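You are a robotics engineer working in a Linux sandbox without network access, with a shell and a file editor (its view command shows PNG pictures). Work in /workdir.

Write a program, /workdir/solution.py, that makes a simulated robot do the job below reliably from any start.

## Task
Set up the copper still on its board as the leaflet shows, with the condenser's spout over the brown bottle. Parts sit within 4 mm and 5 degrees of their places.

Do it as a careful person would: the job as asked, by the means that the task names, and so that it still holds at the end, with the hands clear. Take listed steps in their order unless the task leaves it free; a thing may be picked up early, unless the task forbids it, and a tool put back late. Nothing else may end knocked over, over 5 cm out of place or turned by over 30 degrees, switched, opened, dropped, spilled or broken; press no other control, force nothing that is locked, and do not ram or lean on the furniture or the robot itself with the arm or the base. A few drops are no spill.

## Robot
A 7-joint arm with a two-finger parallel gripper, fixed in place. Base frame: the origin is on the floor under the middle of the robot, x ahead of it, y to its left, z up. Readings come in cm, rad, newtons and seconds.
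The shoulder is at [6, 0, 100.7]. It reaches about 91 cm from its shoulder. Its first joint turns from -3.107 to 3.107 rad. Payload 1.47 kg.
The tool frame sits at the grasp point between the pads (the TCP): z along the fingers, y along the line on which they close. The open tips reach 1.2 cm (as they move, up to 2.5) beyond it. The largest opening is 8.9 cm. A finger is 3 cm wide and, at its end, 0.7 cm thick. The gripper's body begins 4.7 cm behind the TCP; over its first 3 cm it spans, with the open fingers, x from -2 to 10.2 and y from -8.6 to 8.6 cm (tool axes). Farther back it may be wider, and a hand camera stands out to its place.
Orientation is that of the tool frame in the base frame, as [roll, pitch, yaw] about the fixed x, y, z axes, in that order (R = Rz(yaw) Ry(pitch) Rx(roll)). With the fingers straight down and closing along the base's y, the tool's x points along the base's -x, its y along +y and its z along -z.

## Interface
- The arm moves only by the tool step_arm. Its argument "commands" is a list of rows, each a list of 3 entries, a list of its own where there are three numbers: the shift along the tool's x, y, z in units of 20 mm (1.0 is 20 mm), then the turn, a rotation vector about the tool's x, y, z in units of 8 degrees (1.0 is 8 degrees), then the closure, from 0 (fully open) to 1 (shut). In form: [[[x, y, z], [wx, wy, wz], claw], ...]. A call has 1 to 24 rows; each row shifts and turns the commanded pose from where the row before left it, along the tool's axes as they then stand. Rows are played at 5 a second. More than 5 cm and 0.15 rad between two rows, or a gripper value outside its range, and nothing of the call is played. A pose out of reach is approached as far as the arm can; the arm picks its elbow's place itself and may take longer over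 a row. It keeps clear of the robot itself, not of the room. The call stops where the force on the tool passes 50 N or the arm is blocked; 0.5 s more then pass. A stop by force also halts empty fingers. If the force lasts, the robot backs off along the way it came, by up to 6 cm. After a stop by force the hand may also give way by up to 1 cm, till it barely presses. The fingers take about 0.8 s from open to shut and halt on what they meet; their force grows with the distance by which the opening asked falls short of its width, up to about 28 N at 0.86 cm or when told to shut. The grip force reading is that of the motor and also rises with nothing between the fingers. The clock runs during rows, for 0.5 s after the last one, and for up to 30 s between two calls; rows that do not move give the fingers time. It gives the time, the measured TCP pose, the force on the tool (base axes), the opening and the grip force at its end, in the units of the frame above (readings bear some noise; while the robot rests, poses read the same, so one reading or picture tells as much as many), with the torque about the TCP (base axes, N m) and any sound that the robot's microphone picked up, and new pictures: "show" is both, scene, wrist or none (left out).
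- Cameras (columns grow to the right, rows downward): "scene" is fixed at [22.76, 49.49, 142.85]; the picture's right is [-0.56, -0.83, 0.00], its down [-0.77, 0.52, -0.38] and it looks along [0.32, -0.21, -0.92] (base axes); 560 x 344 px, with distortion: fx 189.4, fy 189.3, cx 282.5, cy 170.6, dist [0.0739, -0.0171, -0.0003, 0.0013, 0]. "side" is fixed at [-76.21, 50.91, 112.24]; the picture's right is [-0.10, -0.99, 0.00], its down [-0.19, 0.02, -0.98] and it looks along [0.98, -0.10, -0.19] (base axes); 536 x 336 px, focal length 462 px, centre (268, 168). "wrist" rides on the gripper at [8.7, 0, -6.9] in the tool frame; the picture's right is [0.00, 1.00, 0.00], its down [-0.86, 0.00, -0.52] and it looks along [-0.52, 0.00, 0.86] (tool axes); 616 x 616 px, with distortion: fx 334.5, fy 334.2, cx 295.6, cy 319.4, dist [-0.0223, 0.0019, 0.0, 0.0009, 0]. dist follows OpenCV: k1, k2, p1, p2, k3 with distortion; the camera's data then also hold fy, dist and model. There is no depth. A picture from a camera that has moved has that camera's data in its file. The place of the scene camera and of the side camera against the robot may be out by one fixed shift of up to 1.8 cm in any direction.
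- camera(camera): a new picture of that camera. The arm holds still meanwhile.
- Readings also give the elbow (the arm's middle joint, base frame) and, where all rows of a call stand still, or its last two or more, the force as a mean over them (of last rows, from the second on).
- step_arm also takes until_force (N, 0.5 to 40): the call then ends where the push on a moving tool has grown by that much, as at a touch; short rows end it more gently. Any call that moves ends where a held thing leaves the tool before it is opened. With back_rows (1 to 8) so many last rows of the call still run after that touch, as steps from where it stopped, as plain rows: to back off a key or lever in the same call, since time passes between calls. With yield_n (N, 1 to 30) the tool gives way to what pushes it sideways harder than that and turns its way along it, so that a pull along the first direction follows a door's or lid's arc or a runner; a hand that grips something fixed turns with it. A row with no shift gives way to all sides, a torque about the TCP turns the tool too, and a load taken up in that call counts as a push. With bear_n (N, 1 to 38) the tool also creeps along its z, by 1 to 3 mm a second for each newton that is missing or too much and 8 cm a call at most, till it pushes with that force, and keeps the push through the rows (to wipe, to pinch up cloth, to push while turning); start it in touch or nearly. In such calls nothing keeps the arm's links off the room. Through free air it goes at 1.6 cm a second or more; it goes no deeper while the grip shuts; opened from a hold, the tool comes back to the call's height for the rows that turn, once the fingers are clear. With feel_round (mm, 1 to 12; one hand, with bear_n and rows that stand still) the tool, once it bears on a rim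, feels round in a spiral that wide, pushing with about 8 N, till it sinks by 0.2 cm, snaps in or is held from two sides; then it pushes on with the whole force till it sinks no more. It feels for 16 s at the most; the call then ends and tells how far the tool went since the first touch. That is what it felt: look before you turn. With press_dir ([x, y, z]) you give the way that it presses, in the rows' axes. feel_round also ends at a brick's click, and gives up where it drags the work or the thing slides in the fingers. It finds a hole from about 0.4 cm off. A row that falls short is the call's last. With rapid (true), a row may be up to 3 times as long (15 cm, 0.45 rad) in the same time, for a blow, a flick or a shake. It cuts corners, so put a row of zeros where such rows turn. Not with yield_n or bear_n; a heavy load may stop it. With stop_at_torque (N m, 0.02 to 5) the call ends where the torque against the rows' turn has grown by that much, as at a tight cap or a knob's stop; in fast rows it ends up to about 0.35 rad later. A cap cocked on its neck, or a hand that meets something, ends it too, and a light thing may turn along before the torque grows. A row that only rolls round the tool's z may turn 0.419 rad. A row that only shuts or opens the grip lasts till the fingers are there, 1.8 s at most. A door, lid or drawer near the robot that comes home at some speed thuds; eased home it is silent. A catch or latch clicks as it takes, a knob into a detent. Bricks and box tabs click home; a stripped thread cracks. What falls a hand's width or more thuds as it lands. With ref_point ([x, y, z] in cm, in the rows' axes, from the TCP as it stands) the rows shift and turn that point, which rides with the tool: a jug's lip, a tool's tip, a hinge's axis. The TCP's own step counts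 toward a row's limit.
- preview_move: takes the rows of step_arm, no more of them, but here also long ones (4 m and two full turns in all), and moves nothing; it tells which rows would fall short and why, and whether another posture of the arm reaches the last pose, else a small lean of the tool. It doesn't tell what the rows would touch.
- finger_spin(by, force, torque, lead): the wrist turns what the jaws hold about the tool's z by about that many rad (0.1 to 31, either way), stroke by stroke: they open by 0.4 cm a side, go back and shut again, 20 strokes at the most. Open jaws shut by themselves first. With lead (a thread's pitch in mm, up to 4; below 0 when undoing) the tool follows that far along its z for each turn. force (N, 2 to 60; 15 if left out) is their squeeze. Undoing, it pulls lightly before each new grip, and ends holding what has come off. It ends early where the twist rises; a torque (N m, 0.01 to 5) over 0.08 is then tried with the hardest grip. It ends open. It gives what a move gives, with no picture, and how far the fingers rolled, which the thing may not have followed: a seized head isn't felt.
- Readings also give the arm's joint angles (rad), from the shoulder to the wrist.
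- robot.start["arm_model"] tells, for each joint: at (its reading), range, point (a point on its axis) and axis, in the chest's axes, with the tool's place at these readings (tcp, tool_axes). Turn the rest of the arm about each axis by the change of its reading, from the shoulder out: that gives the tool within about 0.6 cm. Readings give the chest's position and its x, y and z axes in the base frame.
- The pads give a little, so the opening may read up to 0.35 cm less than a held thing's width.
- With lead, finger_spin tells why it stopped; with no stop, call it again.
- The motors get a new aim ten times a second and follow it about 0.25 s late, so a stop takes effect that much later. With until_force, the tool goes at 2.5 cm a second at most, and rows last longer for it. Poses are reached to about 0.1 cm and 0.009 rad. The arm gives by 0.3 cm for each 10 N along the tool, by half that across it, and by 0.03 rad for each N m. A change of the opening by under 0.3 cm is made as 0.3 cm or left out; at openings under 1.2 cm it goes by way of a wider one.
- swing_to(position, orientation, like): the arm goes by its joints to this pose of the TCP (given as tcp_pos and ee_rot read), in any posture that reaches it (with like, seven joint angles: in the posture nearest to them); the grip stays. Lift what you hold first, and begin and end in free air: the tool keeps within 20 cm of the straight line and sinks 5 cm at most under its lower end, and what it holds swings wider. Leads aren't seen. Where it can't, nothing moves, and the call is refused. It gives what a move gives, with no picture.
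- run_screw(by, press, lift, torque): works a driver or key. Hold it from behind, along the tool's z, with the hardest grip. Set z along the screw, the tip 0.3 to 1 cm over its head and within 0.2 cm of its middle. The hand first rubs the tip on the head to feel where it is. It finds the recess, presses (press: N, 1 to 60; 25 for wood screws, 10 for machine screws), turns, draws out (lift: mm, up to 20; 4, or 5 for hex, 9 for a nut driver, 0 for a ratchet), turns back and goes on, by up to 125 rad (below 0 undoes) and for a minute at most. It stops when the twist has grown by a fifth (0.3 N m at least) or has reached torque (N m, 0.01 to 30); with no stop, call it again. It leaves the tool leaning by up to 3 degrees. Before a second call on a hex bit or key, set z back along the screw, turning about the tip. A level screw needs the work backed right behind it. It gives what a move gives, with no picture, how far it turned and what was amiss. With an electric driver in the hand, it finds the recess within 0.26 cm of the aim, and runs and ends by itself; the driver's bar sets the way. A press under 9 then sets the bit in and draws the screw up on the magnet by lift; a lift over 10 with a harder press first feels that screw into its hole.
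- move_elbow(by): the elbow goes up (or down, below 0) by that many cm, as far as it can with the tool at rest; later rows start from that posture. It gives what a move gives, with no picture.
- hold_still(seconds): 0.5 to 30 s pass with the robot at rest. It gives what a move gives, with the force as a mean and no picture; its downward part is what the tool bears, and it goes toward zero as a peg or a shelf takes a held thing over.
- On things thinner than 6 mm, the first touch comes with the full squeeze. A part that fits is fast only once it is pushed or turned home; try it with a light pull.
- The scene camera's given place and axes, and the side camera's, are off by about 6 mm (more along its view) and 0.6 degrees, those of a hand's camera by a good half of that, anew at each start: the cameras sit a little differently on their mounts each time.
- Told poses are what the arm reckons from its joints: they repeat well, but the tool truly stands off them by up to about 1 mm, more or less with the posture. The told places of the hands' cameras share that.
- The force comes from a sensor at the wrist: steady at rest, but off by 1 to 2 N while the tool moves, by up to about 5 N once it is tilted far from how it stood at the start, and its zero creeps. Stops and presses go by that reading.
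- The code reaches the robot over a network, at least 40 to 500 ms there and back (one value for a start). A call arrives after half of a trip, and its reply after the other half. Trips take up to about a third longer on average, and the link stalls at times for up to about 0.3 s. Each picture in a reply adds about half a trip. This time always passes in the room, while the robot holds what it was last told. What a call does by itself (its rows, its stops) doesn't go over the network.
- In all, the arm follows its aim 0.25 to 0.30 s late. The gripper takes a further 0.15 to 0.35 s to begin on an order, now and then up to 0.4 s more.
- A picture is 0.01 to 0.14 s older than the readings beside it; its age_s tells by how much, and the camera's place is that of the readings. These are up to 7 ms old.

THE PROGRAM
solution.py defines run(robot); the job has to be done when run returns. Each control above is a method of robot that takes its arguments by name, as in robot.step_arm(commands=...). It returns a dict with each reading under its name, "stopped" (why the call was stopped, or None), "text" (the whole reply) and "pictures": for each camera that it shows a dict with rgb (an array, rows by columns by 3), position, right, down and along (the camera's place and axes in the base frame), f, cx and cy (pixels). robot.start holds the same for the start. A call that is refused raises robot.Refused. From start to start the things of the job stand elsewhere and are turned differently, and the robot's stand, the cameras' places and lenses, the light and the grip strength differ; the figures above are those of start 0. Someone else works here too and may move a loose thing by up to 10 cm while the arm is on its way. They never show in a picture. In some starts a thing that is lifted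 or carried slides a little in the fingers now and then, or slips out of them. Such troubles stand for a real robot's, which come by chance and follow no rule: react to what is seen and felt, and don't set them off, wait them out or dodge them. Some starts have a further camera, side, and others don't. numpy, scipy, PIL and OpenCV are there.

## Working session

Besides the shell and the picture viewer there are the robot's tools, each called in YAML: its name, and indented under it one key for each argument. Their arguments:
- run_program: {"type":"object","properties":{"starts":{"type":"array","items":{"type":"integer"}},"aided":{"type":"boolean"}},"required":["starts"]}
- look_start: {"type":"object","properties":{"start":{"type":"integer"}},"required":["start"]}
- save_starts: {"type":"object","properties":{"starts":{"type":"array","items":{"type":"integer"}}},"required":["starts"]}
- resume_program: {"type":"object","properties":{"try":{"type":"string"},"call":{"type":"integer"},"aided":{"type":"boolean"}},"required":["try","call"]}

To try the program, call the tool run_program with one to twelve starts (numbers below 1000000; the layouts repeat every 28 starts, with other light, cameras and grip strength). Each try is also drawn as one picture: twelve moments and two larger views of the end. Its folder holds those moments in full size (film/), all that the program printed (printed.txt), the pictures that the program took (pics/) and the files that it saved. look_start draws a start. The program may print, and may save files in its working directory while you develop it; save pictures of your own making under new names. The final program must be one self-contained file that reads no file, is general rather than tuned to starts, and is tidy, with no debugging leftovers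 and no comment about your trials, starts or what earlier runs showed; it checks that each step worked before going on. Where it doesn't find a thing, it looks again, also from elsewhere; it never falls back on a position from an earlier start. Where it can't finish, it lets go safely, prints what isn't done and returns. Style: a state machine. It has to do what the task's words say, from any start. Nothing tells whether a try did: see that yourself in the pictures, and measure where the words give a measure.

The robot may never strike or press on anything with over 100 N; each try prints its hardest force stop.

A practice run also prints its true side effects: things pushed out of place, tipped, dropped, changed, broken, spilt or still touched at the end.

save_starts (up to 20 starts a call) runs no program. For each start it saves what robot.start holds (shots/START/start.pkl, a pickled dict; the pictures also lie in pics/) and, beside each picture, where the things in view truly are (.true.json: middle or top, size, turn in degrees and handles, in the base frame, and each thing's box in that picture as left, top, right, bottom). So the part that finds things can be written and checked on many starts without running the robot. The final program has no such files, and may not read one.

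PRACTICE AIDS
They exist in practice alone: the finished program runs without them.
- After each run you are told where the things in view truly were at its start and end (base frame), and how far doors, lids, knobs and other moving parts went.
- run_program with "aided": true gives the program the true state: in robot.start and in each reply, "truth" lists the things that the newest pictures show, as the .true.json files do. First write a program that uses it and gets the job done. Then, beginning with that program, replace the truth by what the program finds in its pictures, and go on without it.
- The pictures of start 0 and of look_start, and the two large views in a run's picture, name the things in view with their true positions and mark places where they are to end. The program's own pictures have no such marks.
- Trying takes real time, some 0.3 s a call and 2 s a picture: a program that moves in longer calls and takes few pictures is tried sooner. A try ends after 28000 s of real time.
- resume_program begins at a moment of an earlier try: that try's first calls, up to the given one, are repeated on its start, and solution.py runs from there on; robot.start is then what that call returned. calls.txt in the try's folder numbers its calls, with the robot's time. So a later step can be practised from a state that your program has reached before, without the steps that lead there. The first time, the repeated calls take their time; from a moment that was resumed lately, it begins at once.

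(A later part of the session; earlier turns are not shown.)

```bash
cd /workdir; cat src/60_arm.py src/70_plan.py src/75_grips.py src/90_run.py
```

```text
# ---------------------------------------------------------------------------
# The arm
# ---------------------------------------------------------------------------

FINGERS_DOWN = np.diag([1.0, -1.0, -1.0])


def hand_pose(point, heading, tilt=0.0, roll=0.0):
    """The camera's side of the hand faces heading, and the fingers lean that way by tilt."""
    return Pose(point, rotation(UP * heading) @ rotation(vec(0, -tilt, 0)) @ rotation(vec(roll, 0, 0)) @ FINGERS_DOWN)


def hand_angles(pose):
    """Heading, tilt and roll of a hand pose."""
    R = pose.R
    return vec(np.arctan2(R[1, 0], R[0, 0]), np.arcsin(R[2, 0]), np.arctan2(-R[2, 1], -R[2, 2]))


def hand_balls(width):
    """The hand as balls (x, y, z, radius) in the tool frame; the fingers' corners have no radius."""
    half, tip = width / 2, finger_reach(width)
    balls = [(9.35, 0, -8.0, 2.1), (6.8, 0, -9.6, 1.6), (-3.8, 0, -9.8, 2.0), (-3.8, 0, -12.6, 2.0)]
    balls += [(x, y, z, 1.15) for x in (-1.2, 1.2) for y in (-3.7, -1.25, 1.25, 3.7) for z in (-5.7, -7.4)]
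    balls += [(*level(angle, 3.4)[:2], -9.7, 1.8) for angle in rad(np.arange(0, 360, 36))]
    balls += [(0, 0, z, 5.2) for z in (-13, -16, -19, -22, -25)]
    base, knuckle, body = vec(half + 0.6, tip - 4.4), vec(4.1 + 0.8 * half, -4 - 0.5 * half), vec(3.2, -8.5)
    links = [base, (2 * base + knuckle) / 3, (base + 2 * knuckle) / 3, knuckle, (knuckle + body) / 2]
    for side in (-1, 1):
        balls += [(x, side * (half + y), tip - z, 0) for x in (-1.5, -0.5, 0.5, 1.5)
                  for y, z in ((0, 0), (0.7, 0), (0, 1.1), (1.3, 1.1), (0, 2.3), (1.4, 2.3), (0, 3.5), (1.55, 3.5))]
        balls += [(x, side * y, z, 1.2) for x in (-0.8, 0.8) for y, z in links]
    return np.array(balls)


class Kinematics:
    """The arm's joints, with the elbow kept straight above the line to the wrist."""

    MOVING = [0, 1, 3, 4, 5, 6]
    LINK_RADIUS = 6.0

    def __init__(self, start):
        model = start["arm_model"]
        chest = Pose(start["chest position"], np.array(start["chest axes"]).T)
        self.at, self.range = np.array(model["at"]), np.array(model["range"])
        self.points = chest(model["point"])
        self.axes = unit(np.array(model["axis"]) @ chest.R.T)
        self.tool = chest @ Pose(model["tcp"], np.array(model["tool_axes"]).T)
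        self.shoulder = self.points[1]
        self.stretch = norm(self.points[3] - self.shoulder) + norm(self.points[5] - self.points[3])

    def azimuth(self, point):
        return np.arctan2(point[..., 1] - self.shoulder[1], point[..., 0] - self.shoulder[0])

    def around(self, azimuth, radius, height):
        return self.shoulder * [1, 1, 0] + level(azimuth, radius) + UP * height

    def forward(self, joints):
        """For rows of joint angles: the TCP, the tool's axes, and each joint's point and axis."""
        R, p = np.tile(np.eye(3), (len(joints), 1, 1)), np.zeros((len(joints), 3))
        points, axes = [], []
        for point, axis, angle in zip(self.points, self.axes, (joints - self.at).T):
            points.append(R @ point + p)
            axes.append(R @ axis)
            K = np.cross(np.eye(3), axis)
            R = R @ (np.eye(3) + np.sin(angle)[:, None, None] * K + (1 - np.cos(angle))[:, None, None] * (K @ K))
            p = points[-1] - R @ point
        return R @ self.tool.p + p, R @ self.tool.R, np.stack(points, 1), np.stack(axes, 1)

    def solve(self, places, frames):
        """Joint angles for tool poses, how much reach (cm) each has to spare, and points along the forearm."""
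        joints = np.tile(vec(0, 0.3, 0, 1.8, 0, 1.3, 0), (len(places), 1))
        joints[:, 0] = self.azimuth(places - 25 * frames[:, :, 2])
        joints[:, 6] = wrap(joints[:, 0] - np.arctan2(frames[:, 0, 1], -frames[:, 1, 1]))
        for _ in range(14):
            p, R, points, axes = self.forward(joints)
            miss = np.c_[places - p, 20 * Rotation.from_matrix(frames @ R.transpose(0, 2, 1)).as_rotvec()]
            if norm(miss).max() < 0.02:
                break
            J = np.concatenate([np.cross(axes, p[:, None] - points), 20 * axes], 2)[:, self.MOVING]
            step = np.linalg.solve(J @ J.transpose(0, 2, 1) + np.eye(6), J @ miss[..., None])[..., 0]
            joints[:, self.MOVING] += step * np.minimum(1, 0.5 / np.abs(step).max(1, initial=1e-9))[:, None]
        joints[:, 6] = wrap(joints[:, 6])
        spare = np.minimum.reduce([
            self.stretch - norm(points[:, 5] - self.shoulder) - 0.7,
            20 * (np.minimum(joints - self.range[:, 0], self.range[:, 1] - joints).min(1) - 0.2),
            20 * (joints[:, 5] - 0.15),
            20 * (1.4 - np.abs(joints[:, 4]))])
        forearm = points[:, 5, None] - np.arange(0, 31, 5)[:, None] * axes[:, 4, None]
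        return joints, np.where(norm(miss) < 0.1, spare, -1.0), forearm

    def posture(self, pose):
        return self.solve(pose.p[None], pose.R[None])[0][0]

    def turning(self, a, b):
        """The change of the hand's angles from a to b, the way round that the last joint allows."""
        start, end, bearing = hand_angles(a), hand_angles(b), self.azimuth(np.array([a.p, b.p]))
        change = wrap(end - start)
        if abs(change[0]) > 0.3:
            change[0] = wrap(end[0] - bearing[1]) + wrap(bearing[1] - bearing[0]) - wrap(start[0] - bearing[0])
        return change

    def between(self, a, b, spacing=2.0, turn=0.12, eased=False):
        """Poses on the straight way from a to b."""
        start, change = hand_angles(a), self.turning(a, b)
        count = int(np.ceil(max(norm(b.p - a.p) / spacing, norm(change) / turn, 1e-6)))
        pace = np.ones(count)
        if eased:
            pace = np.minimum(np.minimum(np.arange(count + 2) + 1, np.arange(count + 2, 0, -1)), 3.0)
        return [hand_pose(a.p + s * (b.p - a.p), *(start + s * change)) for s in np.cumsum(pace) / pace.sum()]


class Arm:
    """Sends moves to the robot and keeps its last readings."""

    def __init__(self, robot):
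        self.robot, self.kin, self.mount = robot, Kinematics(robot.start), Mount()
        self.opening = OPEN
        self.aim = None  # the commanded pose, from which the next row counts
        self.read(robot.start)

    def read(self, reply):
        """Take in a reply; False if the robot stopped short."""
        self.pose = Pose(reply["tcp_pos"], Rotation.from_euler("xyz", reply["ee_rot"]).as_matrix())
        self.width, self.joints = reply["grip_width"], vec(*reply["joint angles"])
        if not self.aim or reply["stopped"] or "out of reach" in reply["text"] or not self.pose.near(self.aim, 1.5, 0.1):
            self.aim = self.pose
            return False
        return True

    def follow(self, poses, **options):
        """Go through the poses; False if the robot stopped short."""
        claw = float(np.clip(1 - self.opening / OPEN, 0, 1))
        for first in range(0, len(poses), 24):
            rows = []
            for pose in poses[first:first + 24]:
                step = self.aim.inverse() @ pose
                rows.append([(step.p / 2).tolist(), (Rotation.from_matrix(step.R).as_rotvec() / rad(8)).tolist(), claw])
                self.aim = pose
            if not self.read(self.robot.step_arm(commands=rows, **options)):
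                return False
        return True

    def travel(self, stops, spacing=3.5):
        """Go by straight lines from stop to stop."""
        legs = zip([self.aim] + stops, stops)
        return self.follow([pose for a, b in legs for pose in self.kin.between(a, b, spacing, 0.13, eased=True)])

    def creep(self, goal, spacing, force):
        """Go straight and slowly; False if the hand met something."""
        poses = self.kin.between(self.aim, goal, spacing, 0.02) + [goal]
        for end in range(len(poses) % 24 or 24, len(poses) + 1, 24):
            if not self.follow(poses[max(end - 24, 0):end], until_force=force):
                return False
            if norm(self.pose.p - self.aim.p) > 0.25 + spacing:  # a touch too light to end the call
                self.follow([self.pose])
                return False
        return True

    def swing(self, pose):
        """Go to a pose in free air by the joints, ending with the elbow up."""
        try:
            reply = self.robot.swing_to(position=pose.p.tolist(), like=self.kin.posture(pose).tolist(),
                                        orientation=Rotation.from_matrix(pose.R).as_euler("xyz").tolist())
        except self.robot.Refused:
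            return False
        self.aim = pose
        return self.read(reply)

    def grip(self, opening):
        self.opening = float(np.clip(opening, 0, OPEN))
        return self.follow([self.aim])

    def look(self):
        picture = self.robot.camera(camera="wrist")["pictures"]["wrist"]
        return View(picture, self.pose, self.width, self.mount)


# ---------------------------------------------------------------------------
# Planning
# ---------------------------------------------------------------------------

ROOMY = 3.0
CAMERA = Pose((8.7, 0, -6.9), [[0, -0.857, -0.516], [1, 0, 0], [0, -0.516, 0.857]])


def stacked(poses):
    return np.array([pose.p for pose in poses]), np.array([pose.R for pose in poses])


def backed(hand, by, slant=0.0):
    """The hand drawn back along its fingers, or at a slant to them in the plane of the pads."""
    return hand.shifted(-by * hand.R @ vec(np.sin(slant), 0, np.cos(slant)))


def clearance(points, radii, obstacles):
    """For each obstacle and each row of balls, the least gap between them, ROOMY at the most."""
    gaps = np.full((len(obstacles), *points.shape[:2]), ROOMY)
    for thing, own in zip(obstacles, gaps):
        local = thing.pose.local(points)
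        near = thing.shape.bounds.distance(local) - radii < ROOMY
        if near.any():
            size = np.broadcast_to(radii, near.shape)[near]
            own[near] = thing.shape.distance(local[near], ROOMY + size.max()) - size
    return np.minimum(gaps.min(2), ROOMY)


class Planner:
    """Finds poses and ways for the hand, given as balls with what it holds, among obstacles."""

    def __init__(self, kin, balls, obstacles):
        self.kin, self.balls, self.obstacles = kin, balls, obstacles

    def gaps(self, poses):
        places, frames = stacked(poses)
        points = places[:, None] + self.balls[:, :3] @ frames.transpose(0, 2, 1)
        return clearance(points, self.balls[:, 3], self.obstacles)

    def assess(self, poses, reserve=0.0):
        """For each pose: the gap to each obstacle (-inf if out of reach), and how awkward the posture is."""
        joints, spare, forearm = self.kin.solve(*stacked(poses))
        gaps, able = np.full((len(self.obstacles), len(poses)), -np.inf), np.flatnonzero(spare > reserve)
        if len(able):
            gaps[:, able] = np.minimum(self.gaps([poses[i] for i in able]),
                                       clearance(forearm[able], np.array(self.kin.LINK_RADIUS), self.obstacles))
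        return gaps, np.maximum(1 - spare / 4, 0) + (joints[:, 6] / 2.2) ** 4 + joints[:, 4] ** 2

    def rate(self, poses, reserve=0.0):
        """For each pose: the least gap, and a cost for tight gaps and awkward postures."""
        gaps, awkward = self.assess(poses, reserve)
        return gaps.min(0), awkward + 3 * np.sum(np.maximum(1 - gaps / 2, 0) ** 3, 0)

    def may_swing(self, joints, pose):
        """Whether the hand stays clear, and much as it points, while the joints go to their proper posture."""
        poses = [Pose(*each) for each in zip(*self.kin.forward(np.linspace(joints, self.kin.posture(pose), 12))[:2])]
        return self.gaps(poses).min() > 2.5 and max(angle_between(each.axis, pose.axis) for each in poses) < rad(30)

    def effort(self, a, b):
        return np.hypot(norm(b.p - a.p), 20 * norm(self.kin.turning(a, b))) + 4

    def side_exits(self, pose):
        """Where the way straight up is tight: the roomiest poses to the side, and those above them."""
        if self.gaps([pose.shifted(UP * rise) for rise in (4, 8, 12)]).min() >= 2:
            return []
        shifts = [level(way, far) + UP * 1.5 for way in rad(np.arange(0, 360, 30)) for far in (4, 8)]
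        shifts = [shift for shift in shifts
                  if self.gaps([pose.shifted(share * shift) for share in (0.33, 0.67, 1)]).min() > 0.4]
        shifts.sort(key=lambda shift: self.rate([pose.shifted(shift + UP * rise) for rise in (0, 4, 8, 12)])[1].sum())
        return [pose.shifted(shift + UP * rise) for shift in shifts[:4] for rise in (0, 6, 12)]

    def crossroads(self, ends):
        """Poses above the ends, and drawn in toward the robot, through which a way may lead."""
        poses = []
        for end, other in (ends, ends[::-1]):
            poses += self.side_exits(end)
            azimuth, radius = self.kin.azimuth(end.p), norm((end.p - self.kin.shoulder)[:2])
            heights = [h for h in self.kin.shoulder[2] + np.arange(-14, 17, 5) if h > end.p[2] + 2]
            poses += [backed(end, by) for by in (4, 8, 14)] + [end.shifted(UP * by) for by in (3, 7)]
            for height, drawn in itertools.product([end.p[2]] + heights, (0, 7, 16)):
                if radius - drawn > 33 or (drawn == 0 and height > end.p[2]):
                    point = self.kin.around(azimuth, radius - drawn, height)
                    poses += [Pose(point, end.R), Pose(point, other.R), hand_pose(point, azimuth, rad(15))]
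        return poses

    def route(self, start, goal, margin=2.0):
        """The stops of a short way from start to goal that keeps the margin, or None."""
        nodes = [start, goal] + self.crossroads([start, goal])
        gaps = self.rate(nodes)[0]
        nodes = nodes[:2] + [node for node, gap in zip(nodes[2:], gaps[2:]) if gap >= margin]
        costs = np.array([[self.effort(a, b) if i < j else 0 for j, b in enumerate(nodes)]
                          for i, a in enumerate(nodes)])
        tight = [(end.p, gap - 0.2) for end, gap in zip(nodes, np.maximum(gaps[:2], -15))]
        floor, checked = np.minimum(self.assess([start, goal])[0].min(1, keepdims=True) - 0.2, 0.3), set()
        for _ in range(400):
            before = dijkstra(costs, directed=False, indices=1, return_predecessors=True)[1]
            if before[0] < 0:
                break
            way = [0]
            while way[-1] != 1:
                way.append(before[way[-1]])
            for i, j in zip(way, way[1:]):
                if (i, j) not in checked:
                    poses = self.kin.between(nodes[i], nodes[j], 1.5)
                    needed = [min(margin, *(gap + 0.15 * norm(pose.p - p) for p, gap in tight)) for pose in poses]
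                    if (self.assess(poses)[0] < np.maximum(needed, floor)).any():
                        costs[i, j] = costs[j, i] = 0
                        break
                    checked.add((i, j))
            else:
                return [nodes[i] for i in way[1:]]
        return None

    def vantages(self, target, distance, heading, tilt):
        """Hand poses that show the target from about that distance, the nearest to these angles first."""
        poses, costs = [], []
        for turn, lean, scale, above in itertools.product(
                rad(np.arange(-100, 101, 20)), rad(np.arange(-15, 61, 15)), (0.85, 1, 1.2), rad([-5, 10, 25])):
            hand = hand_pose(target, heading + turn, lean)
            camera = hand @ CAMERA
            poses.append(hand.shifted(target - camera(scale * distance * vec(0, -np.sin(above), np.cos(above)))))
            costs.append(turn ** 2 + 2 * (lean - tilt) ** 2 + 8 * (scale - 1) ** 2 + 3 * (above - rad(10)) ** 2)
        gaps, awkward = self.rate(poses, 0.5)
        return [poses[i] for i in np.argsort(np.array(costs) + 0.3 * awkward) if gaps[i] >= 2.5]

    def hover(self, pose, least):
        """The pose raised by least or more, till it is clear of everything."""
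        poses = [pose.shifted(UP * (least + more)) for more in np.arange(0, 6.1, 0.5)]
        gaps = np.minimum(self.rate(poses)[0], 1.8)
        return poses[int(np.argmax(gaps > gaps.max() - 0.1))]


# ---------------------------------------------------------------------------
# Choosing a grip
# ---------------------------------------------------------------------------

HEADINGS = rad(np.arange(0, 360, 10))
USUAL_TILTS = rad([0, 10, 20, 30])
ALL_TILTS = rad([-90, -80, -70, -60, -52, -45, -38, -30, -23, -15, 0, 10, 20, 30, 40, 50, 55, 60, 70, 80, 90])
SLANTS = rad([0, -25, 25])
STANDOFF = 6.0
EASY, HARD = 2.5, 7.0  # costs


@dataclass(eq=False)
class Pinch:
    """How the pads lie on a hold: tilted against its axis, with their leading corner past it by depth."""
    hold: Hold
    tilt: float
    depth: float
    rise: float  # that corner's height over the hold's low end

    @staticmethod
    def choices(hold, tilt, lying):
        """The deepest pinch and, for a lying part, shallow ones that stay above the table."""
        sin, cos, steep = abs(np.sin(tilt)), max(np.cos(tilt), 1e-6), abs(tilt) / rad(45)
        full = (1.5 + 1.4 * min(steep, 1)) * cos + np.clip(1.3 * steep - 1.3, 0, 0.9) * sin
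        depths = hold.width / 2 + vec(0.5, 0.15, -0.14)
        return [Pinch(hold, tilt, full, 3 * sin)] + [Pinch(hold, tilt, depth, sin * min(depth / cos, 3))
                                                     for depth in depths if lying and depth < full - 0.2]

    @cached_property
    def hand(self):
        """The hand's pose in the hold's frame, with the camera on the side of x."""
        side = np.copysign(1, self.tilt)
        corner = hand_pose((side * self.depth, 0, self.hold.low + self.rise), 0, self.tilt)
        return corner @ Pose((-1.5 * side, 0, -finger_reach(self.hold.width)))

    @cached_property
    def contact(self):
        """The length of the line along which a pad bears."""
        line = self.hand.local(np.linspace(UP * self.hold.low, UP * self.hold.high, 40))
        on_pad = (np.abs(line[:, 0]) < 1.5) & (line[:, 2] < finger_reach(self.hold.width))
        return on_pad.mean() * (self.hold.high - self.hold.low)


@dataclass
class Grip:
    pinch: Pinch
    heading: float  # about the hold's axis or, if that is flat, about the part's
    cost: float = 0.0

    @property
    def hold(self):
        return self.pinch.hold

    @property
    def frame(self):
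        turn = Pose.upright((0, 0, 0), self.heading)
        return turn @ self.hold.frame if self.hold.flat else self.hold.frame @ turn

    @cached_property
    def hand(self):
        """The hand's pose in the part's frame."""
        return self.frame @ self.pinch.hand


@dataclass
class Handling:
    """A way to move a part: by which grip, and to which pose."""
    part: Part
    grip: Grip
    goal: Pose
    cost: float


def level_enough(hand):
    """Whether the fingers point somewhat down and close along a nearly level line."""
    return (np.abs(hand_angles(hand)[1:]) < rad([76, 20])).all()


class GripFinder:
    """Finds grips on a part among obstacles. It shuns hand poses at which the fingers didn't get hold."""

    def __init__(self, kin, part, obstacles, misses=()):
        self.kin, self.part, self.obstacles, self.misses = kin, part, obstacles, misses

    def descents(self, hands, hold, pose):
        """For hand poses at the part: the cost of coming in and working the fingers, and the slant to come in at."""
        def add(costs, width, back, slant, least):
            able = np.flatnonzero(np.isfinite(costs))
            poses, balls = [backed(hands[i], back, slant) for i in able], hand_balls(width)
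            if poses:
                gaps, cost = Planner(self.kin, balls, self.obstacles).rate(poses, 0.5)
                own = Planner(self.kin, balls, [Thing(self.part.shape, pose)]).gaps(poses)[0]
                free = (gaps >= least) & (own > (-0.25 if width == hold.width else 0.05))
                costs[able] += np.where(free, cost / 3, np.inf)
            return costs

        there = add(add(np.zeros(len(hands)), hold.opening, 0, 0, 0.1), hold.width, 0, 0, 0.05)
        ways = []
        for slant in SLANTS:
            costs = np.where(ways[0] < there + 0.2, np.inf, there + 0.2) if ways else there.copy()
            ways.append(add(add(costs, hold.opening, STANDOFF / 2, slant, 0.2), hold.opening, STANDOFF, slant, 0.4))
        return np.min(ways, 0), SLANTS[np.argmin(ways, 0)]

    def demerit(self, grip, hand):
        """What speaks against a grip, apart from the room round it."""
        (_, tilt, roll), rank = hand_angles(hand), self.part.holds.index(grip.hold)
        crosswise = self.part.shape is PIPE and rank == 0 and np.cos(grip.heading) ** 2
        return (0.3 * rank + 0.5 * (tilt / rad(45) - 0.35) ** 2 + (roll / rad(12)) ** 2 + 2 * crosswise
                + 0.5 * max(1.2 - grip.pinch.contact, 0) + 3 * max(0.9 - grip.pinch.depth, 0)
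                + 3 * sum(hand.near(miss, 2, rad(14)) for miss in self.misses))

    def grips(self, pose, pinches):
        """The grips by which the hand can take, or leave, the part at that pose."""
        found = []
        for hold in self.part.holds:
            options = [Grip(pinch, heading) for pinch in pinches if pinch.hold is hold for heading in HEADINGS]
            options = [grip for grip in options if level_enough(pose @ grip.hand)]
            hands = [pose @ grip.hand for grip in options]
            for grip, hand, cost in zip(options, hands, self.descents(hands, hold, pose)[0]):
                if np.isfinite(cost):
                    grip.cost = cost + self.demerit(grip, hand)
                    found.append(grip)
        return found

    def best_handling(self, pose, places, keyed):
        """The best way to take the part at pose and to leave it at one of the places, or None.

        Unless keyed, it may end turned about its own axis."""
        best = None
        for holds, tilts in ((self.part.holds[:1], USUAL_TILTS), (self.part.holds, ALL_TILTS)):
            taken = self.grips(pose, [pinch for hold in holds for tilt in ([0.0] if hold.flat else tilts)
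                                      for pinch in Pinch.choices(hold, tilt, pose.lean > FALLEN and not hold.flat)])
            for place in places if taken else ():
                for a, b in itertools.product(taken, self.grips(place, {grip.pinch for grip in taken})):
                    if a.pinch is b.pinch and (a.heading == b.heading or not keyed):
                        cost = a.cost + b.cost + 0.1 * angle_between(pose.R @ a.hand.R[:, 1], place.R @ b.hand.R[:, 1])
                        if not best or cost < best.cost:
                            best = Handling(self.part, a, place @ b.hand @ a.hand.inverse(), cost)
                if best and best.cost < EASY:
                    return best
        return best


def laden_balls(width, held):
    """The hand's balls, and points on the thing that it holds (given in the tool frame)."""
    skin = held.pose(held.shape.skin)
    skin = skin[np.unique(np.round(skin / 1.2), axis=0, return_index=True)[1]]
    return np.vstack([hand_balls(width), np.c_[skin, np.zeros(len(skin))]])


def run(robot):
    Job(robot).run()
```

```bash
cd /workdir; cat tools/dev.py tools/devtail.py tools/build.sh tools/brief.py tools/ed.py; cat /tmp/c13.py
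```

```text
import glob, pickle, sys, os, time, json
import numpy as np
np.set_printoptions(precision=2,suppress=True,linewidth=170)
for _f in sorted(glob.glob('/workdir/src/[0-8]*.py')): exec(compile(open(_f).read(),_f,'exec'))
def views1():
    m=Mount(); m.error=np.load('/workdir/tools/corr1.npy'); V=[]
    for f in sorted(glob.glob('/workdir/runs/006_start1/v_*.pkl'))+sorted(glob.glob('/workdir/runs/005_start1/v_*.pkl')):
        d=pickle.load(open(f,'rb')); w=[6.69,4.41,2.2,0][len(V)-24] if d['tag']=='claw' else 8.87
        v=View(d['pic'],Pose(d['pos'],Rotation.from_euler('xyz',d['rot']).as_matrix()),w,m); v.tag=d['tag']; V.append(v)
    return V
def overlay(v,things,size=300,centre=None,half=None,col=(0,255,0),gamma=0.8):
    P=[v.project(p(s.contour(p.local(v.pose.p))[0])) for s,p in things]; A=np.vstack(P) if P else np.zeros((1,2))
    c=(A.max(0)+A.min(0))/2 if centre is None else np.array(centre,float); h=max(np.ptp(A,axis=0).max()/2*1.15+4,12) if half is None else half
    k=size/(2*h); M=np.array([[-k,0,size/2+k*c[0]],[0,-k,size/2+k*c[1]]])
    im=cv2.warpAffine(v.rgb[:,:,::-1].copy(),M,(size,size),flags=cv2.INTER_CUBIC); im=(255*(im/255.)**gamma).astype(np.uint8)
    for q in P:
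        for u,ok in zip(q@M[:,:2].T+M[:,2],v.shows(q)):
            if abs(u).max()<5000: cv2.circle(im,tuple((u*16).round().astype(int).tolist()),14,col if ok else (0,0,255),-1,cv2.LINE_AA,4)
    return im
def sheet(ims,n,path='/workdir/view/a.jpg'):
    ims=list(ims)
    while len(ims)%n: ims.append(ims[0]*0)
    cv2.imwrite(path,np.vstack([np.hstack(ims[i:i+n]) for i in range(0,len(ims),n)]),[1,90])
def label(im,t):
    cv2.putText(im,str(t),(3,14),0,0.45,(0,0,0),3); cv2.putText(im,str(t),(3,14),0,0.45,(0,255,255),1); return im
def truth(s):
    out={}
    for f in glob.glob(f'/workdir/shots/{s}/pics/*.true.json'):
        j=json.load(open(f))
        for t in (j if isinstance(j,list) else j['things']): out[t['name']]=t
    return out
def table_frame(s):
    "pose of start-1-like table frame in the base frame of start s"
    t=truth(s)['swan neck pipe']
    yaw=rad(t['yaw']+90); c=np.array(t['centre'],float)
    R=rotation(UP*yaw)
    t1=truth(1)['swan neck pipe']
    return Pose(c-R@np.array(t1['centre']),R)
def survey(s,cal=True,aim=False):
    f=sorted(glob.glob(f'/workdir/runs/00[89]_start{s}/data.pkl'))[-1]; d=pickle.load(open(f,'rb')); m=Mount(); V=[]
    c=f'/workdir/tools/mount{s}.npy'
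    if cal and os.path.exists(c): m.error=np.load(c)
    for x in d['views']:
        v=View(x['pic'],Pose(*x['pose']),x['width'],m); v.tag=x['tag']
        if aim: v.told=Pose(*x['aim'])@Pose(*x['pose']).inverse()@v.told; v.update()
        V.append(v)
    return m,V
STARTS=[0,2,3,5,8,11,17,20,23,25,27]
NAMES={'spirit burner':BURNER,'receiver bottle':BOTTLE,'stove ring':STOVE,'copper pot':POT,'herb sieve':SIEVE,'herb column':COLUMN,'onion head':HEAD,'condenser cup':CUP,'cooling coil':COIL,'swan neck pipe':PIPE,'dial thermometer':DIAL}
def true_pose(t):
    n=t['name']; yaw=rad(t['yaw']); c=np.array(t['centre'],float); c[2]=t['foot_top_z'][0]
    if n=='condenser cup': c-=level(yaw,2.05)
    if n=='swan neck pipe': c-=level(yaw,5.8)
    return Pose.upright(c,yaw)
def true_things(s):
    T=truth(s); out={n:Thing(sh,true_pose(T[n])) for n,sh in NAMES.items()}
    out['board']=Thing(BOARD,table_frame(s)@Pose((48.3,-0.44,73))); out['rack']=Thing(RACK,out['swan neck pipe'].pose)
    return out
TRUE=dict(zip(PARTS,NAMES))
ALL={**{n:p.shape for n,p in PARTS.items()},**{n:f[0] for n,f in FITTINGS.items()},'leaflet':LEAFLET,'foot':LEAFLET_FOOT,'rack':RACK}
def load(run,last_mount=True):
    d0=glob.glob(f'/workdir/runs/{run}')[0]; d=pickle.load(open(d0+'/data.pkl','rb')); m=Mount(); m.error=d['views'][-1]['mount'].copy(); V=[]
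    F=sorted(glob.glob(d0+'/pics/*_wrist.png'),key=lambda f:int(f.split('/')[-1].split('_')[0]))[-len(d['views']):]
    for x,f in zip(d['views'],F):
        p=dict(x['pic']); p['rgb']=cv2.imread(f)[:,:,::-1]
        v=View(p,Pose(*x['pose']),x['width'],m); v.n,v.state,v.part=x['n'],x['state'],x['part']; v.truth={t['name']:t for t in x['truth'] or []}
        v.things={n:Thing(ALL[n],Pose(*q)) for n,q in x['things'].items() if n in ALL}; v.fixed=x.get("fixed"); v.held=x["held"] and Thing(PARTS[x['part']].shape,Pose(*x['held'])); V.append(v)
    return d,m,V
def bench_at(v):
    b=Bench(v.things['plank'].pose); b.things=dict(v.things); b.fixed=set(v.fixed or b.fixed); b.cluttered=False; return b
def whole(v,things=(),size=400,text=None):
    return label(overlay(v,[(t.shape,t.pose) for t in things],size,(308,308),308),text or '%d %s %s'%(v.n,v.state,v.part))


# ---- development recorder (not part of the program)
import pickle, time, traceback
np.set_printoptions(precision=2, suppress=True, linewidth=200)
TRUE = dict(zip(PARTS, ['spirit burner','receiver bottle','stove ring','copper pot','herb sieve','herb column','onion head','condenser cup','cooling coil','swan neck pipe','dial thermometer']))
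LOG = open('log.txt', 'w'); REC = dict(views=[], calls=[], truth={}); CUR = dict(state='', job=None)
def log(*a): print(*a, file=LOG, flush=True)
def true_foot(name):
    t = REC['truth'].get(TRUE.get(name))
    if not t: return None
    c = vec(*t['centre']); c[2] = t['foot_top_z'][0]
    return c - level(rad(t['yaw']), {'cup': 2.05, 'pipe': 5.8}.get(name, 0)), t.get('tilt'), t['yaw']
class Recorder:
    def __init__(self, robot): self.robot, self.start, self.Refused, self.n, self.t = robot, robot.start, robot.Refused, 0, 0; self.note(robot.start); self.plan()
    def plan(self):
        rng = np.random.default_rng(int(np.asarray(self.start['pictures']['wrist']['rgb']).sum()) + SEED)
        names = [n for n in DROPS if n in PARTS] + list(rng.permutation(list(PARTS))[:sum(n == 'any' for n in DROPS)])
        self.drops = {n: int(rng.integers(0, 7)) for n in names}
    def note(self, r):
        self.t = r.get('time_s', self.t)
        for t in r.get('truth') or []: REC['truth'][t['name']] = t
    def __getattr__(self, name):
        def call(**k):
            job = CUR['job']; forced = False
            if name == 'step_arm' and job and job.held and CUR['state'] == 'carry' and job.part.name in self.drops and len(k['commands']) > 3:
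                rows = k['commands']; at = self.drops[job.part.name]
                if at >= len(rows) - 1: self.drops[job.part.name] = max(at - len(rows), 0)
                else:
                    del self.drops[job.part.name]; forced = True
                    k['commands'] = rows[:at] + [[a, b, max(1 - job.grip.hold.opening / OPEN, 0)] for a, b, c in rows[at:at + 3]] + [[[0, 0, 0], [0, 0, 0], max(1 - job.grip.hold.opening / OPEN, 0)]] * 3
            try: r = getattr(self.robot, name)(**k)
            except self.Refused as e: log('    REFUSED', name, str(e)[:200]); raise
            self.n += 1; self.note(r); job = CUR['job']
            if forced: r['stopped'] = 'forced'; r['text'] += '\nFORCED DROP %s left the tool' % job.part.name
            if name == 'camera':
                p = dict(r['pictures']['wrist']); p['rgb'] = None
                REC['views'].append(dict(n=self.n, pic=p, state=CUR['state'], part=job.part and job.part.name, pose=(job.arm.pose.p, job.arm.pose.R), width=job.arm.width, truth=r.get('truth'), held=job.held and (job.held.pose.p, job.held.pose.R), things=dump(job), fixed=job.bench and set(job.bench.fixed), mount=job.arm.mount.error.copy()))
                return r
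            P = Pose(r['tcp_pos'], Rotation.from_euler('xyz', r['ee_rot']).as_matrix()); A = Pose(k['position'], Rotation.from_euler('xyz', k['orientation']).as_matrix()) if name == 'swing_to' else job.arm.aim
            extra = [l for l in r['text'].split('\n') if not l.startswith(('time_s', 'tcp_pos', 'ee_rot', 'wrist_force', 'torque', 'grip_', 'joint', 'elbow', 'chest')) and l.strip()]
            REC['calls'].append(dict(n=self.n, name=name, state=CUR['state'], pose=(P.p, P.R), aim=(A.p, A.R), joints=r['joint angles'], force=r['wrist_force'], width=r['grip_width'], stopped=r['stopped'], extra=extra, until=k.get('until_force'), rows=len(k.get('commands', [])), held=bool(job.held)))
            off = not P.near(A, 0.35, 0.035)
            if r.get('stopped') or off or any(w in r['text'] for w in ('thud', 'click', 'sound')):
                log('    #%d %s' % (self.n, name), 'until', k.get('until_force'), 'off', P.p - A.p, 'F', np.array(r['wrist_force']), 'w', r['grip_width'], 'foot %.2f' % ((P @ job.held.pose).p[2] - job.bench.frame.p[2]) if job.held else '', '|', ' / '.join(extra).replace('the force on the tool changed by as much as was asked', 'touch')[:150])
            if name == 'swing_to' and CUR['state'] != 'find_board': log('    #%d swing' % self.n, job.arm.joints[:3], '->', np.array(r['joint angles'][:3]))
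            return r
        return call
def dump(job): return {n: (t.pose.p, t.pose.R) for n, t in job.bench.things.items()} if job.bench else {}
def traced(name):
    f = getattr(Job, name)
    def g(self):
        CUR['state'] = name; t = time.process_time(); before = self.held
        try: nxt = f(self)
        except Exception: log(traceback.format_exc()); raise
        x = ''
        def err(n, pose):
            tf = true_foot(n)
            return '%s lean %.0f %s' % (n, np.degrees(pose.lean), '' if tf is None else 'err %s tilt %s yaw %.0f' % (pose.p - tf[0], tf[1], np.degrees(wrap(pose.yaw - rad(tf[2])))))
        p = self.part and self.part.name
        if name == 'identify': x = 'missing %s fallen %s' % ([q.name for q in self.bench.missing()], [(n, round(np.degrees(t.pose.lean))) for n, t in self.bench.things.items() if n in PARTS and t.pose.lean > .05])
        if name == 'choose' and nxt == self.approach: x = '%s %scost %.1f hand %s' % (p, 'PARK ' * self.parking, self.grip.cost, np.degrees(hand_angles(self.bench.things[p].pose @ self.grip.hand)).round())
        if name in ('approach', 'reach', 'check') and p in self.bench.things: x = err(p, self.bench.things[p].pose) + ' at %s' % self.bench.frame.local(self.bench.things[p].pose.p)
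        if name == 'grasp': x = 'w %.2f' % self.arm.width
        if name in ('align', 'seat') and self.held and before is not self.held: x = 'refit %s ' % (self.held.pose.p - before.pose.p)
        if name == 'align' and self.held: x += err(p, self.arm.pose @ self.held.pose) + ' '.join(' | ' + err(n, self.bench.things[n].pose) for n in self.bench.bases(self.part) if n in self.bench.things)
        if name == 'seat' and self.held: x += 'off %s' % (self.arm.pose.p - self.seated_hand().p)
        if nxt == self.look_again: x += ' missing %s' % [q.name for q in self.bench.missing()]
        if nxt == self.give_up: x += ' ' + self.problem
        log('%4d %5.0fs %-9s cpu %4.1f -> %s %s' % (self.arm.robot.n, self.arm.robot.t, name, time.process_time() - t, nxt and nxt.__name__, x))
        return nxt
    g.__name__ = name; setattr(Job, name, g)
for _n in STATES: hasattr(Job, _n) and traced(_n)
def run(robot):
    job = CUR['job'] = Job(Recorder(robot))
    try: job.run()
    finally:
        REC['start'] = {k: v for k, v in robot.start.items() if k != 'pictures'}; REC['things'] = dump(job); pickle.dump(REC, open('data.pkl', 'wb'))
#!/bin/sh
# build.sh [final]
cd /workdir
if [ "$1" = final ]; then cat src/*.py > solution.py; else
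(cat src/[1-8]*.py; echo; echo 'STATES="find_board survey look_again identify choose approach reach grasp lift dropped carry align set_aside put_down seat release check inspect give_up withdraw report".split()'; echo "DROPS='$1'.split(); SEED=${2:-0}"; cat tools/devtail.py) > solution.py; fi
python -m py_compile solution.py
import sys,glob,re
normal={('find_board','survey'),('survey','identify'),('choose','approach'),('choose','choose'),('choose','inspect'),('approach','reach'),('reach','grasp'),('grasp','lift'),('lift','carry'),('carry','align'),('align','seat'),('seat','release'),('release','check'),('check','choose'),('inspect','withdraw'),('withdraw','report'),('report','None'),('dropped','look_again'),('carry','dropped'),('look_again','identify'),('lift','put_down'),('put_down','release')}
mx=int(sys.argv[2]) if len(sys.argv)>2 else 14
for d in sorted(glob.glob('/workdir/runs/%s*'%sys.argv[1]),key=lambda d:int(d.split('start')[-1])):
    L=open(d+'/log.txt').read().split('\n'); out=[]; part=''; touches=[]; sw=0; last=0; end=''
    for l in L:
        m=re.match(r'\s*(\d+)\s+(\d+)s (\w+)\s+cpu\s+\S+ -> (\w+) ?(.*)',l)
        if m:
            if m[3]=='choose' and m[4]=='approach': part=m[5].split(' ')[0]
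            if m[3]=='seat' and len(touches)>1: out.append('   %s touches %s'%(part,' '.join(touches)))
            if m[3]=='seat': touches=[]
            slow=m[3]=='check' and int(m[1])-last>1 and part!='cup'
            if ((m[3],m[4]) not in normal and m[5]!='missing [] fallen []') or 'refit' in m[5] or 'PARK' in m[5] or slow: out.append('%s %s %s>%s %s'%(m[1],part,m[3],m[4],m[5].split(' | ')[0][:110]))
            last=int(m[1]); end=m[2]
        elif ' swing [' in l: sw+=1
        elif 'until 7' in l and 'left the' not in l: touches.append(re.search(r'foot (\S+)',l)[1])
        elif l.startswith(('Traceback','  File "solution.py", line 21','  File "solution.py", line 22')) or (l.startswith('    ') and not l.startswith('    #') and 'REFUSED' not in l): pass
        elif l.strip(): out.append(re.sub(r'mean force[^/]*|stopped in row \d+: |;? ?the commanded pose[^/]*|step_arm |until None ','',l.strip())[:150])
    print('==',d.split('/')[-1],'calls',last,'t',end,'swings',sw,open(d+'/printed.txt').read().strip()[:150]); out and print(*out[:mx],sep='\n')
def sub(f,a,b):
    s=open(f).read(); assert s.count(a)==1,(f,a,s.count(a)); open(f,'w').write(s.replace(a,b))
def between(f,a,b,new):
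    s=open(f).read(); i=s.index(a); j=s.index(b,i) if b else len(s); open(f,'w').write(s[:i]+new+s[j:])
exec(open('/workdir/tools/dev.py').read())
d,m,V=load('016_start1')
i=[i for i,v in enumerate(V) if v.state=='look_again' and v.part=='pipe'][0]
b=bench_at(V[i]); b.shaken.add('pipe'); W=V[i:i+3]; t=time.time(); print(b.search(W),time.time()-t)
job=Job.__new__(Job); job.kin=Kinematics(d['start']); job.bench=b; job.tries=Counter(); job.misses=[]
def show(h,pose):
    if not h: print(None); return
    p=h.grip.pinch; print('hold',h.part.holds.index(p.hold),'tilt %.0f depth %.2f contact %.2f cost %.1f'%(np.degrees(p.tilt),p.depth,p.contact,h.cost),np.degrees(hand_angles(pose@h.grip.hand)).round(),np.degrees(hand_angles(h.goal@h.grip.hand)).round(),'goal',b.frame.local(h.goal(h.part.shape.centre)),round(np.degrees(h.goal.lean)))
for k in range(3):
    t=time.time(); pose=b.things['pipe'].pose; h=job.way_to_park(b,'pipe') if pose.lean>.3 else job.way_to_place(b,'pipe'); show(h,pose); print(time.time()-t)
    b.things['pipe']=Thing(PIPE,h.goal)
```

```bash
cd /workdir; python tools/brief.py 021 22
```

```text
== 021_start5 calls 156 t 304 swings 3 Not in place: column, head, cup, coil, pipe, thermometer. Reason: the hand has no room to take the column.
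38 burner align>seat refit [-0.14  0.03 -0.11] burner lean 0 err [ 0.08 -0.04  0.13] tilt 1 yaw 54
126 sieve align>seat refit [-0.13 -0.   -0.08] sieve lean 1 err [ 0.01 -0.04 -0.02] tilt 0 yaw -108
#145 off [ 1.41  0.8  -2.69] F [0.  0.  0.2] w 7.23 foot 11.65 | / FORCED DROP column left the tool
155 column identify>choose missing [] fallen [('column', 89)]
155 column choose>give_up  the hand has no room to take the column
155 column give_up>withdraw 
== 021_start7 calls 359 t 655 swings 16 The still is set up.
#73 until 4.0 off [-0.12 -0.    2.84] F [0.1 0.  0.1] w 8.87  | touch
74 stove reach>look_again  missing ['stove']
#117 off [-14.98   8.58  -9.21] F [-0.2  0.2  0. ] w 7.28 foot 6.99 | / FORCED DROP pot left the tool
#165 off [-0.04 -0.02 -0.04] F [ 0.   0.  -0.2] w 2.96 foot 15.49 | / heard: thud / FORCED DROP sieve left the tool
== 021_start10 calls 720 t 1408 swings 57 Not in place: thermometer. Reason: the thermometer doesn't get to its place.
62 bottle align>seat refit [-0.17  0.03  0.75] bottle lean 0 err [ 0.08 -0.11 -0.09] tilt 0 yaw 84
#95 until 4.0 off [-0.06 -0.3   1.26] F [ 0.2 -0.8  1.2] w 7.27  | touch
96 pot reach>look_again  missing ['pot']
#182 off [0.07 0.43 1.42] F [-0.2 -0.7 11.7] w 3.48  |
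#184 off [0.07 0.41 1.42] F [-0.2 -0.7 11.6] w 3.48  |
#185 until 4.0 off [ 0.08 -1.5   7.02] F [ 0.1 -0.4  0. ] w 3.48  | touch
#186 off [0.02 0.41 1.45] F [ 0.7  3.5 12.8] w 3.48  |
186 head reach>look_again  missing ['head']
#187 off [-0.04 -0.33 -1.38] F [ 0.3 -0.6 -0.2] w 3.48  |
#188 off [-0.01 -0.34 -1.43] F [ 0.2 -0.6  0. ] w 8.88  | 
#189 off [ 0.04 -0.05 -1.22] F [0.3 0.1 0.2] w 8.88  |
#191 off [ 0.09 -0.1  -1.2 ] F [-0.2 -0.5  0.2] w 8.88  |
#193 off [ 0.03 -0.04 -1.23] F [ 0.4 -0.2 -0.2] w 8.88  |
#195 off [ 0.   -0.3  -1.24] F [ 0.7 -0.6  0.2] w 3.53  |
#197 off [-0.06 -0.43 -1.33] F [ 0.2 -0.2  0.6] w 3.55  |
#203 until 4.0 off [-0.41 -0.7   1.43] F [-1.1 -1.9  0.1] w 3.55  | touch
204 head reach>look_again  missing ['head']
#237 off [0.06 0.05 0.35] F [ 0.2 -0.5  0.3] w 3.48  | 
#251 off [  5.44 -17.19  -9.55] F [-0.2  0.   0.1] w 7.39 foot 3.45 | / FORCED DROP cup left the tool
#277 off [ -0.09 -21.58 -13.46] F [ 0.3  0.1 -0.1] w 4.68 foot 5.12 | the held thing left the tool
#381 off [ 0.12  0.02 -0.06] F [ 0.3 -0.3  0. ] w 4.51 foot 9.11 | / FORCED DROP thermometer left the tool
395 thermometer approach>choose thermometer lean 12 err [-0.44 -0.48 -2.32] tilt 180 yaw -141 at [ -8.55 -23.6   -2.28]
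== 021_start12 calls 455 t 1061 swings 32 The still is set up.
#237 off [ 3.58 -5.24 -2.12] F [ 0.3 -0.5 -0.1] w 3.55 foot 16.18 | / heard: thud / FORCED DROP coil left the tool
246 coil identify>choose missing [] fallen [('coil', 90)]
246 coil choose>approach coil PARK cost 4.8 hand [115.   0. -15.]
254 coil approach>choose coil lean 93 err [-1.84  3.92  2.99] tilt 90 yaw -14 at [-10.72 -24.27   2.52]
254 coil choose>approach coil PARK cost 8.2 hand [115.   3. -19.]
281 coil check>choose coil lean 91 err [-4.07  1.22  3.11] tilt 90 yaw -2 at [-4.57 32.83  2.44]
281 coil choose>approach coil PARK cost 2.2 hand [161.  31.   1.]
#300 until 4.0 off [ 0.02 -0.    1.58] F [ 0.9 -0.8  0.3] w 1.92 foot 0.58 | touch
309 coil check>choose coil lean 0 err [ 0.08 -0.05  0.07] tilt 0 yaw 55 at [-9.52 26.08  0.  ]
#344 off [-3.29 -0.98 -5.15] F [ 1.  -0.3 -0.7] w 3.16 foot 16.45 | / FORCED DROP pipe left the tool
363 pipe identify>choose missing [] fallen [('pipe', 110)]
363 pipe choose>approach pipe PARK cost 8.6 hand [-44.  50.   1.]
#372 until 4.0 off [0.01 0.04 0.07] F [ 1.3 -0.5  0.6] w 3.13  | touch
393 pipe check>choose pipe lean 9 err [-1.34  0.12  1.26] tilt 4 yaw 7 at [-16.32   7.26   1.18]
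   pipe touches 1.16 17.63
== 021_start13 calls 296 t 597 swings 14 Not in place: pipe, thermometer. Reason: the hand has no room to take the pipe.
69 stove approach>look_again  missing ['stove']
#116 off [0.01 0.03 0.03] F [-0.3 -0.1  0.2] w 7.24 foot 7.78 | / FORCED DROP pot left the tool
#284 off [ -7.61   4.02 -12.94] F [-0.2  0.   0.4] w 3.16 foot 8.66 | / heard: thud / FORCED DROP pipe left the tool
294 pipe identify>choose missing [] fallen [('pipe', 91)]
294 pipe choose>give_up  the hand has no room to take the pipe
294 pipe give_up>withdraw 
== 021_start14 calls 632 t 1105 swings 33 Not in place: thermometer. Reason: the thermometer doesn't get to its place.
#150 off [ 0.04 -0.01  0.02] F [-0.1  0.2 -0.6] w 7.28 foot 8.26 | / FORCED DROP column left the tool
#304 off [ 1.73  3.08 -5.72] F [ 0.4  0.2 -0.2] w 4.51 foot 8.13 | / FORCED DROP thermometer left the tool
322 thermometer approach>choose thermometer lean 0 err [-0.03  0.05 -2.42] tilt 180 yaw -67 at [-9.28 -7.35 -2.44]
353 thermometer check>choose thermometer lean 0 err [-0.08  0.05 -2.49] tilt 180 yaw -54 at [ 0.09  5.91 26.79]
384 thermometer check>choose thermometer lean 0 err [-0.06  0.1  -2.49] tilt 180 yaw -55 at [-0.    5.79 26.8 ]
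415 thermometer check>choose thermometer lean 0 err [-0.01  0.04 -2.42] tilt 180 yaw -39 at [ 0.07  5.92 26.86]
446 thermometer check>choose thermometer lean 0 err [-0.03  0.03 -2.45] tilt 180 yaw -52 at [-0.03  5.86 26.84]
476 thermometer check>choose thermometer lean 0 err [-0.02 -0.01 -2.51] tilt 180 yaw -40 at [ 0.02  5.9  26.78]
506 thermometer check>choose thermometer lean 0 err [-0.02  0.03 -2.45] tilt 180 yaw -31 at [-0.1   5.92 26.83]
537 thermometer check>choose thermometer lean 0 err [-0.07  0.07 -2.47] tilt 180 yaw -34 at [ 0.04  5.84 26.81]
568 thermometer check>choose thermometer lean 0 err [-0.03  0.07 -2.42] tilt 180 yaw -29 at [ 0.07  5.82 26.87]
599 thermometer check>choose thermometer lean 0 err [-0.1   0.04 -2.5 ] tilt 180 yaw -33 at [-0.    5.84 26.79]
630 thermometer check>choose thermometer lean 0 err [-0.09  0.07 -2.49] tilt 180 yaw -34 at [ 0.1   5.78 26.8 ]
630 thermometer choose>give_up  the thermometer doesn't get to its place
630 thermometer give_up>withdraw 
```

```bash
cd /workdir; sed -n '/^ *8[0-9] /,/^ *21[0-9] /p' runs/021_start10/log.txt | cut -c1-230 | head -90; sed -n 178,206p runs/021_start10/calls.txt | cut -c1-200
```

```text
  82   159s carry     cpu  0.3 -> align 
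  82   159s align     cpu  0.3 -> seat stove lean 0 err [-0.03  0.01  0.11] tilt 0 yaw 92 | big ring lean 0 
    #86 step_arm until 7.0 off [0.03 0.11 0.68] F [ 0.2 -0.5  1. ] w 8.57 foot 1.68 | stopped in row 22: touch; the commanded pose now lies on the row's line, as far along as the tool got
  86   170s seat      cpu  0.4 -> release off [0.03 0.11 0.08]
  88   174s release   cpu  0.0 -> check 
  89   174s check     cpu  0.2 -> choose stove lean 0 err [ 0.05 -0.01 -0.04] tilt 0 yaw 92 at [-0.9   7.19  1.6 ]
  89   174s choose    cpu  0.0 -> choose 
  89   174s choose    cpu  0.6 -> approach pot cost 0.0 hand [81. 10. -0.]
  93   181s approach  cpu  0.8 -> reach pot lean 0 err [ 0.08  0.01 -0.04] tilt 0 yaw 67 at [-15.28  20.96   0.  ]
    #95 step_arm until 4.0 off [-0.06 -0.3   1.26] F [ 0.2 -0.8  1.2] w 7.27  | stopped in row 14: touch; the commanded pose now lies on the row's line, as far along as the tool got
  96   188s reach     cpu  0.0 -> look_again  missing ['pot']
 104   202s look_again cpu  1.2 -> identify 
 104   202s identify  cpu  3.8 -> choose missing [] fallen []
 104   202s choose    cpu  0.4 -> approach pot cost 0.0 hand [77. 10.  0.]
    #105 swing [ 2.05  0.16 -0.46] -> [1.59 0.15 0.04]
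    #110 swing [1.17 0.11 0.66] -> [1.75 0.09 0.06]
 112   222s approach  cpu  1.5 -> reach pot lean 0 err [-0.03 -0.01 -0.09] tilt 0 yaw 43 at [-12.65  15.28  -0.05]
 115   228s reach     cpu  0.2 -> grasp pot lean 0 err [-0.02 -0.04 -0.09] tilt 0 yaw 43 at [-12.67  15.25  -0.05]
 117   231s grasp     cpu  0.0 -> lift w 5.57
 118   232s lift      cpu  0.0 -> carry 
 123   239s carry     cpu  0.5 -> align 
 123   239s align     cpu  0.4 -> seat pot lean 0 err [-0.07  0.01 -0.11] tilt 0 yaw 42 | stove lean 0 err [ 0.03 -0.01 -0.04] tilt 0 yaw 92
    #126 step_arm until 7.0 off [0.06 0.08 0.56] F [ 0.3 -0.6  0.4] w 5.57 foot 6.36 | stopped in row 21: touch; the commanded pose now lies on the row's line, as far along as the tool got
 126   248s seat      cpu  0.1 -> release off [ 0.06  0.08 -0.04]
 128   251s release   cpu  0.0 -> check 
 129   251s check     cpu  0.1 -> choose pot lean 0 err [ 0.01 -0.03 -0.04] tilt 0 yaw 42 at [-0.74  7.3   6.4 ]
 129   251s choose    cpu  0.0 -> choose 
 129   251s choose    cpu  0.3 -> approach sieve cost 0.2 hand [61. 20. -0.]
 133   257s approach  cpu  0.7 -> reach sieve lean 0 err [ 0.01  0.04 -0.04] tilt 0 yaw -157 at [ 5.91 18.15  0.  ]
 136   263s reach     cpu  0.2 -> grasp sieve lean 0 err [ 0.01  0.01 -0.04] tilt 0 yaw -157 at [ 5.89 18.12  0.  ]
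 138   266s grasp     cpu  0.0 -> lift w 1.39
 139   267s lift      cpu  0.0 -> carry 
    #141 swing [ 1.62  0.14 -0.32] -> [1.31 0.14 0.  ]
 145   276s carry     cpu  0.8 -> align 
 145   276s align     cpu  0.3 -> seat sieve lean 0 err [-0.01  0.04 -0.06] tilt 0 yaw -158 | pot lean 0 err [-0.02 -0.03 -0.04] tilt 0 yaw 42
    #149 step_arm until 7.0 off [0.09 0.06 0.58] F [ 0.1 -0.2  0.7] w 1.39 foot 11.98 | stopped in row 23: touch; the commanded pose now lies on the row's line, as far along as the tool got
 149   288s seat      cpu  0.1 -> release off [ 0.09  0.06 -0.02]
 151   292s release   cpu  0.0 -> check 
 152   292s check     cpu  0.1 -> choose sieve lean 0 err [-0.05 -0.02 -0.04] tilt 0 yaw -157 at [-0.84  7.27 12.  ]
 152   292s choose    cpu  0.0 -> choose 
 152   292s choose    cpu  0.1 -> approach column cost 1.2 hand [51. 30. -0.]
 157   299s approach  cpu  0.8 -> reach column lean 0 err [-0.01  0.04 -0.04] tilt 0 yaw -89 at [14.27 23.49  0.  ]
 160   305s reach     cpu  0.2 -> grasp column lean 0 err [ 0.01  0.04 -0.04] tilt 0 yaw -89 at [14.28 23.48  0.  ]
 162   308s grasp     cpu  0.0 -> lift w 5.57
 163   310s lift      cpu  0.0 -> carry 
 170   320s carry     cpu  1.3 -> align 
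 170   320s align     cpu  0.4 -> seat column lean 0 err [ 0.01  0.06 -0.02] tilt 0 yaw -89 | pot lean 0 err [-0.05  0.07 -0.04] tilt 0 yaw 42
    #175 step_arm until 7.0 off [-0.11 -0.02  0.6 ] F [-0.3 -1.1  0.8] w 5.57 foot 13.20 | stopped in row 24: touch; the commanded pose now lies on the row's line, as far along as the tool got
 175   332s seat      cpu  0.2 -> release off [-0.11 -0.02  0.  ]
 177   336s release   cpu  0.0 -> check 
 178   336s check     cpu  0.1 -> choose column lean 0 err [ 0.03 -0.04 -0.04] tilt 0 yaw -89 at [-0.95  7.33 13.2 ]
 178   336s choose    cpu  0.0 -> choose 
 178   336s choose    cpu  0.2 -> approach head cost 0.1 hand [91. 20. -0.]
    #182 step_arm until None off [0.07 0.43 1.42] F [-0.2 -0.7 11.7] w 3.48  | 
 183   344s approach  cpu  0.7 -> reach head lean 0 err [ 0.06  0.03 -0.04] tilt 0 yaw 85 at [ 9.11 31.97  0.  ]
    #184 step_arm until None off [0.07 0.41 1.42] F [-0.2 -0.7 11.6] w 3.48  | 
    #185 step_arm until 4.0 off [ 0.08 -1.5   7.02] F [ 0.1 -0.4  0. ] w 3.48  | stopped in row 2: touch; the commanded pose now lies on the row's line, as far along as the tool got
    #186 step_arm until None off [0.02 0.41 1.45] F [ 0.7  3.5 12.8] w 3.48  | 
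 186   348s reach     cpu  0.0 -> look_again  missing ['head']
    #187 step_arm until None off [-0.04 -0.33 -1.38] F [ 0.3 -0.6 -0.2] w 3.48  | 
    #188 step_arm until None off [-0.01 -0.34 -1.43] F [ 0.2 -0.6  0. ] w 8.88  | mean force: [0.22, -0.58, -0.03]
    #189 step_arm until None off [ 0.04 -0.05 -1.22] F [0.3 0.1 0.2] w 8.88  | 
    #191 step_arm until None off [ 0.09 -0.1  -1.2 ] F [-0.2 -0.5  0.2] w 8.88  | 
    #193 step_arm until None off [ 0.03 -0.04 -1.23] F [ 0.4 -0.2 -0.2] w 8.88  | 
 194   361s look_again cpu  0.9 -> identify 
 194   361s identify  cpu  4.5 -> choose missing [] fallen []
 194   361s choose    cpu  0.2 -> approach head cost 0.2 hand [71. 30. -0.]
    #195 step_arm until None off [ 0.   -0.3  -1.24] F [ 0.7 -0.6  0.2] w 3.53  | 
    #197 step_arm until None off [-0.06 -0.43 -1.33] F [ 0.2 -0.2  0.6] w 3.55  | 
    #199 swing [ 2.03  0.89 -0.62] -> [1.62 0.77 0.  ]
 201   377s approach  cpu  1.4 -> reach head lean 0 err [ 0.05  0.01 -0.13] tilt 0 yaw 85 at [ 9.1  31.96 -0.09]
    #203 step_arm until 4.0 off [-0.41 -0.7   1.43] F [-1.1 -1.9  0.1] w 3.55  | stopped in row 13: touch; the commanded pose now lies on the row's line, as far along as the tool got
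 204   385s reach     cpu  0.0 -> look_again  missing ['head']
    #211 swing [1.05 0.37 0.41] -> [1.39 0.33 0.03]
 213   398s look_again cpu  1.0 -> identify 
178 336.4 s camera
179 338.4 s step_arm
180 341.4 s step_arm
181 341.6 s camera
182 343.8 s step_arm
183 344.0 s camera
184 345.6 s step_arm
185 346.7 s step_arm
186 348.1 s step_arm
187 349.8 s step_arm
188 351.6 s step_arm
189 354.7 s step_arm
190 355.0 s camera
191 358.1 s step_arm
192 358.4 s camera
193 360.9 s step_arm
194 361.1 s camera
195 368.1 s step_arm
196 368.4 s camera
197 372.1 s step_arm
198 372.4 s camera
199 375.0 s swing_to
200 377.3 s step_arm
201 377.8 s camera
202 379.4 s step_arm
203 382.8 s step_arm
204 384.7 s step_arm
205 386.3 s step_arm
206 388.1 s step_arm
```

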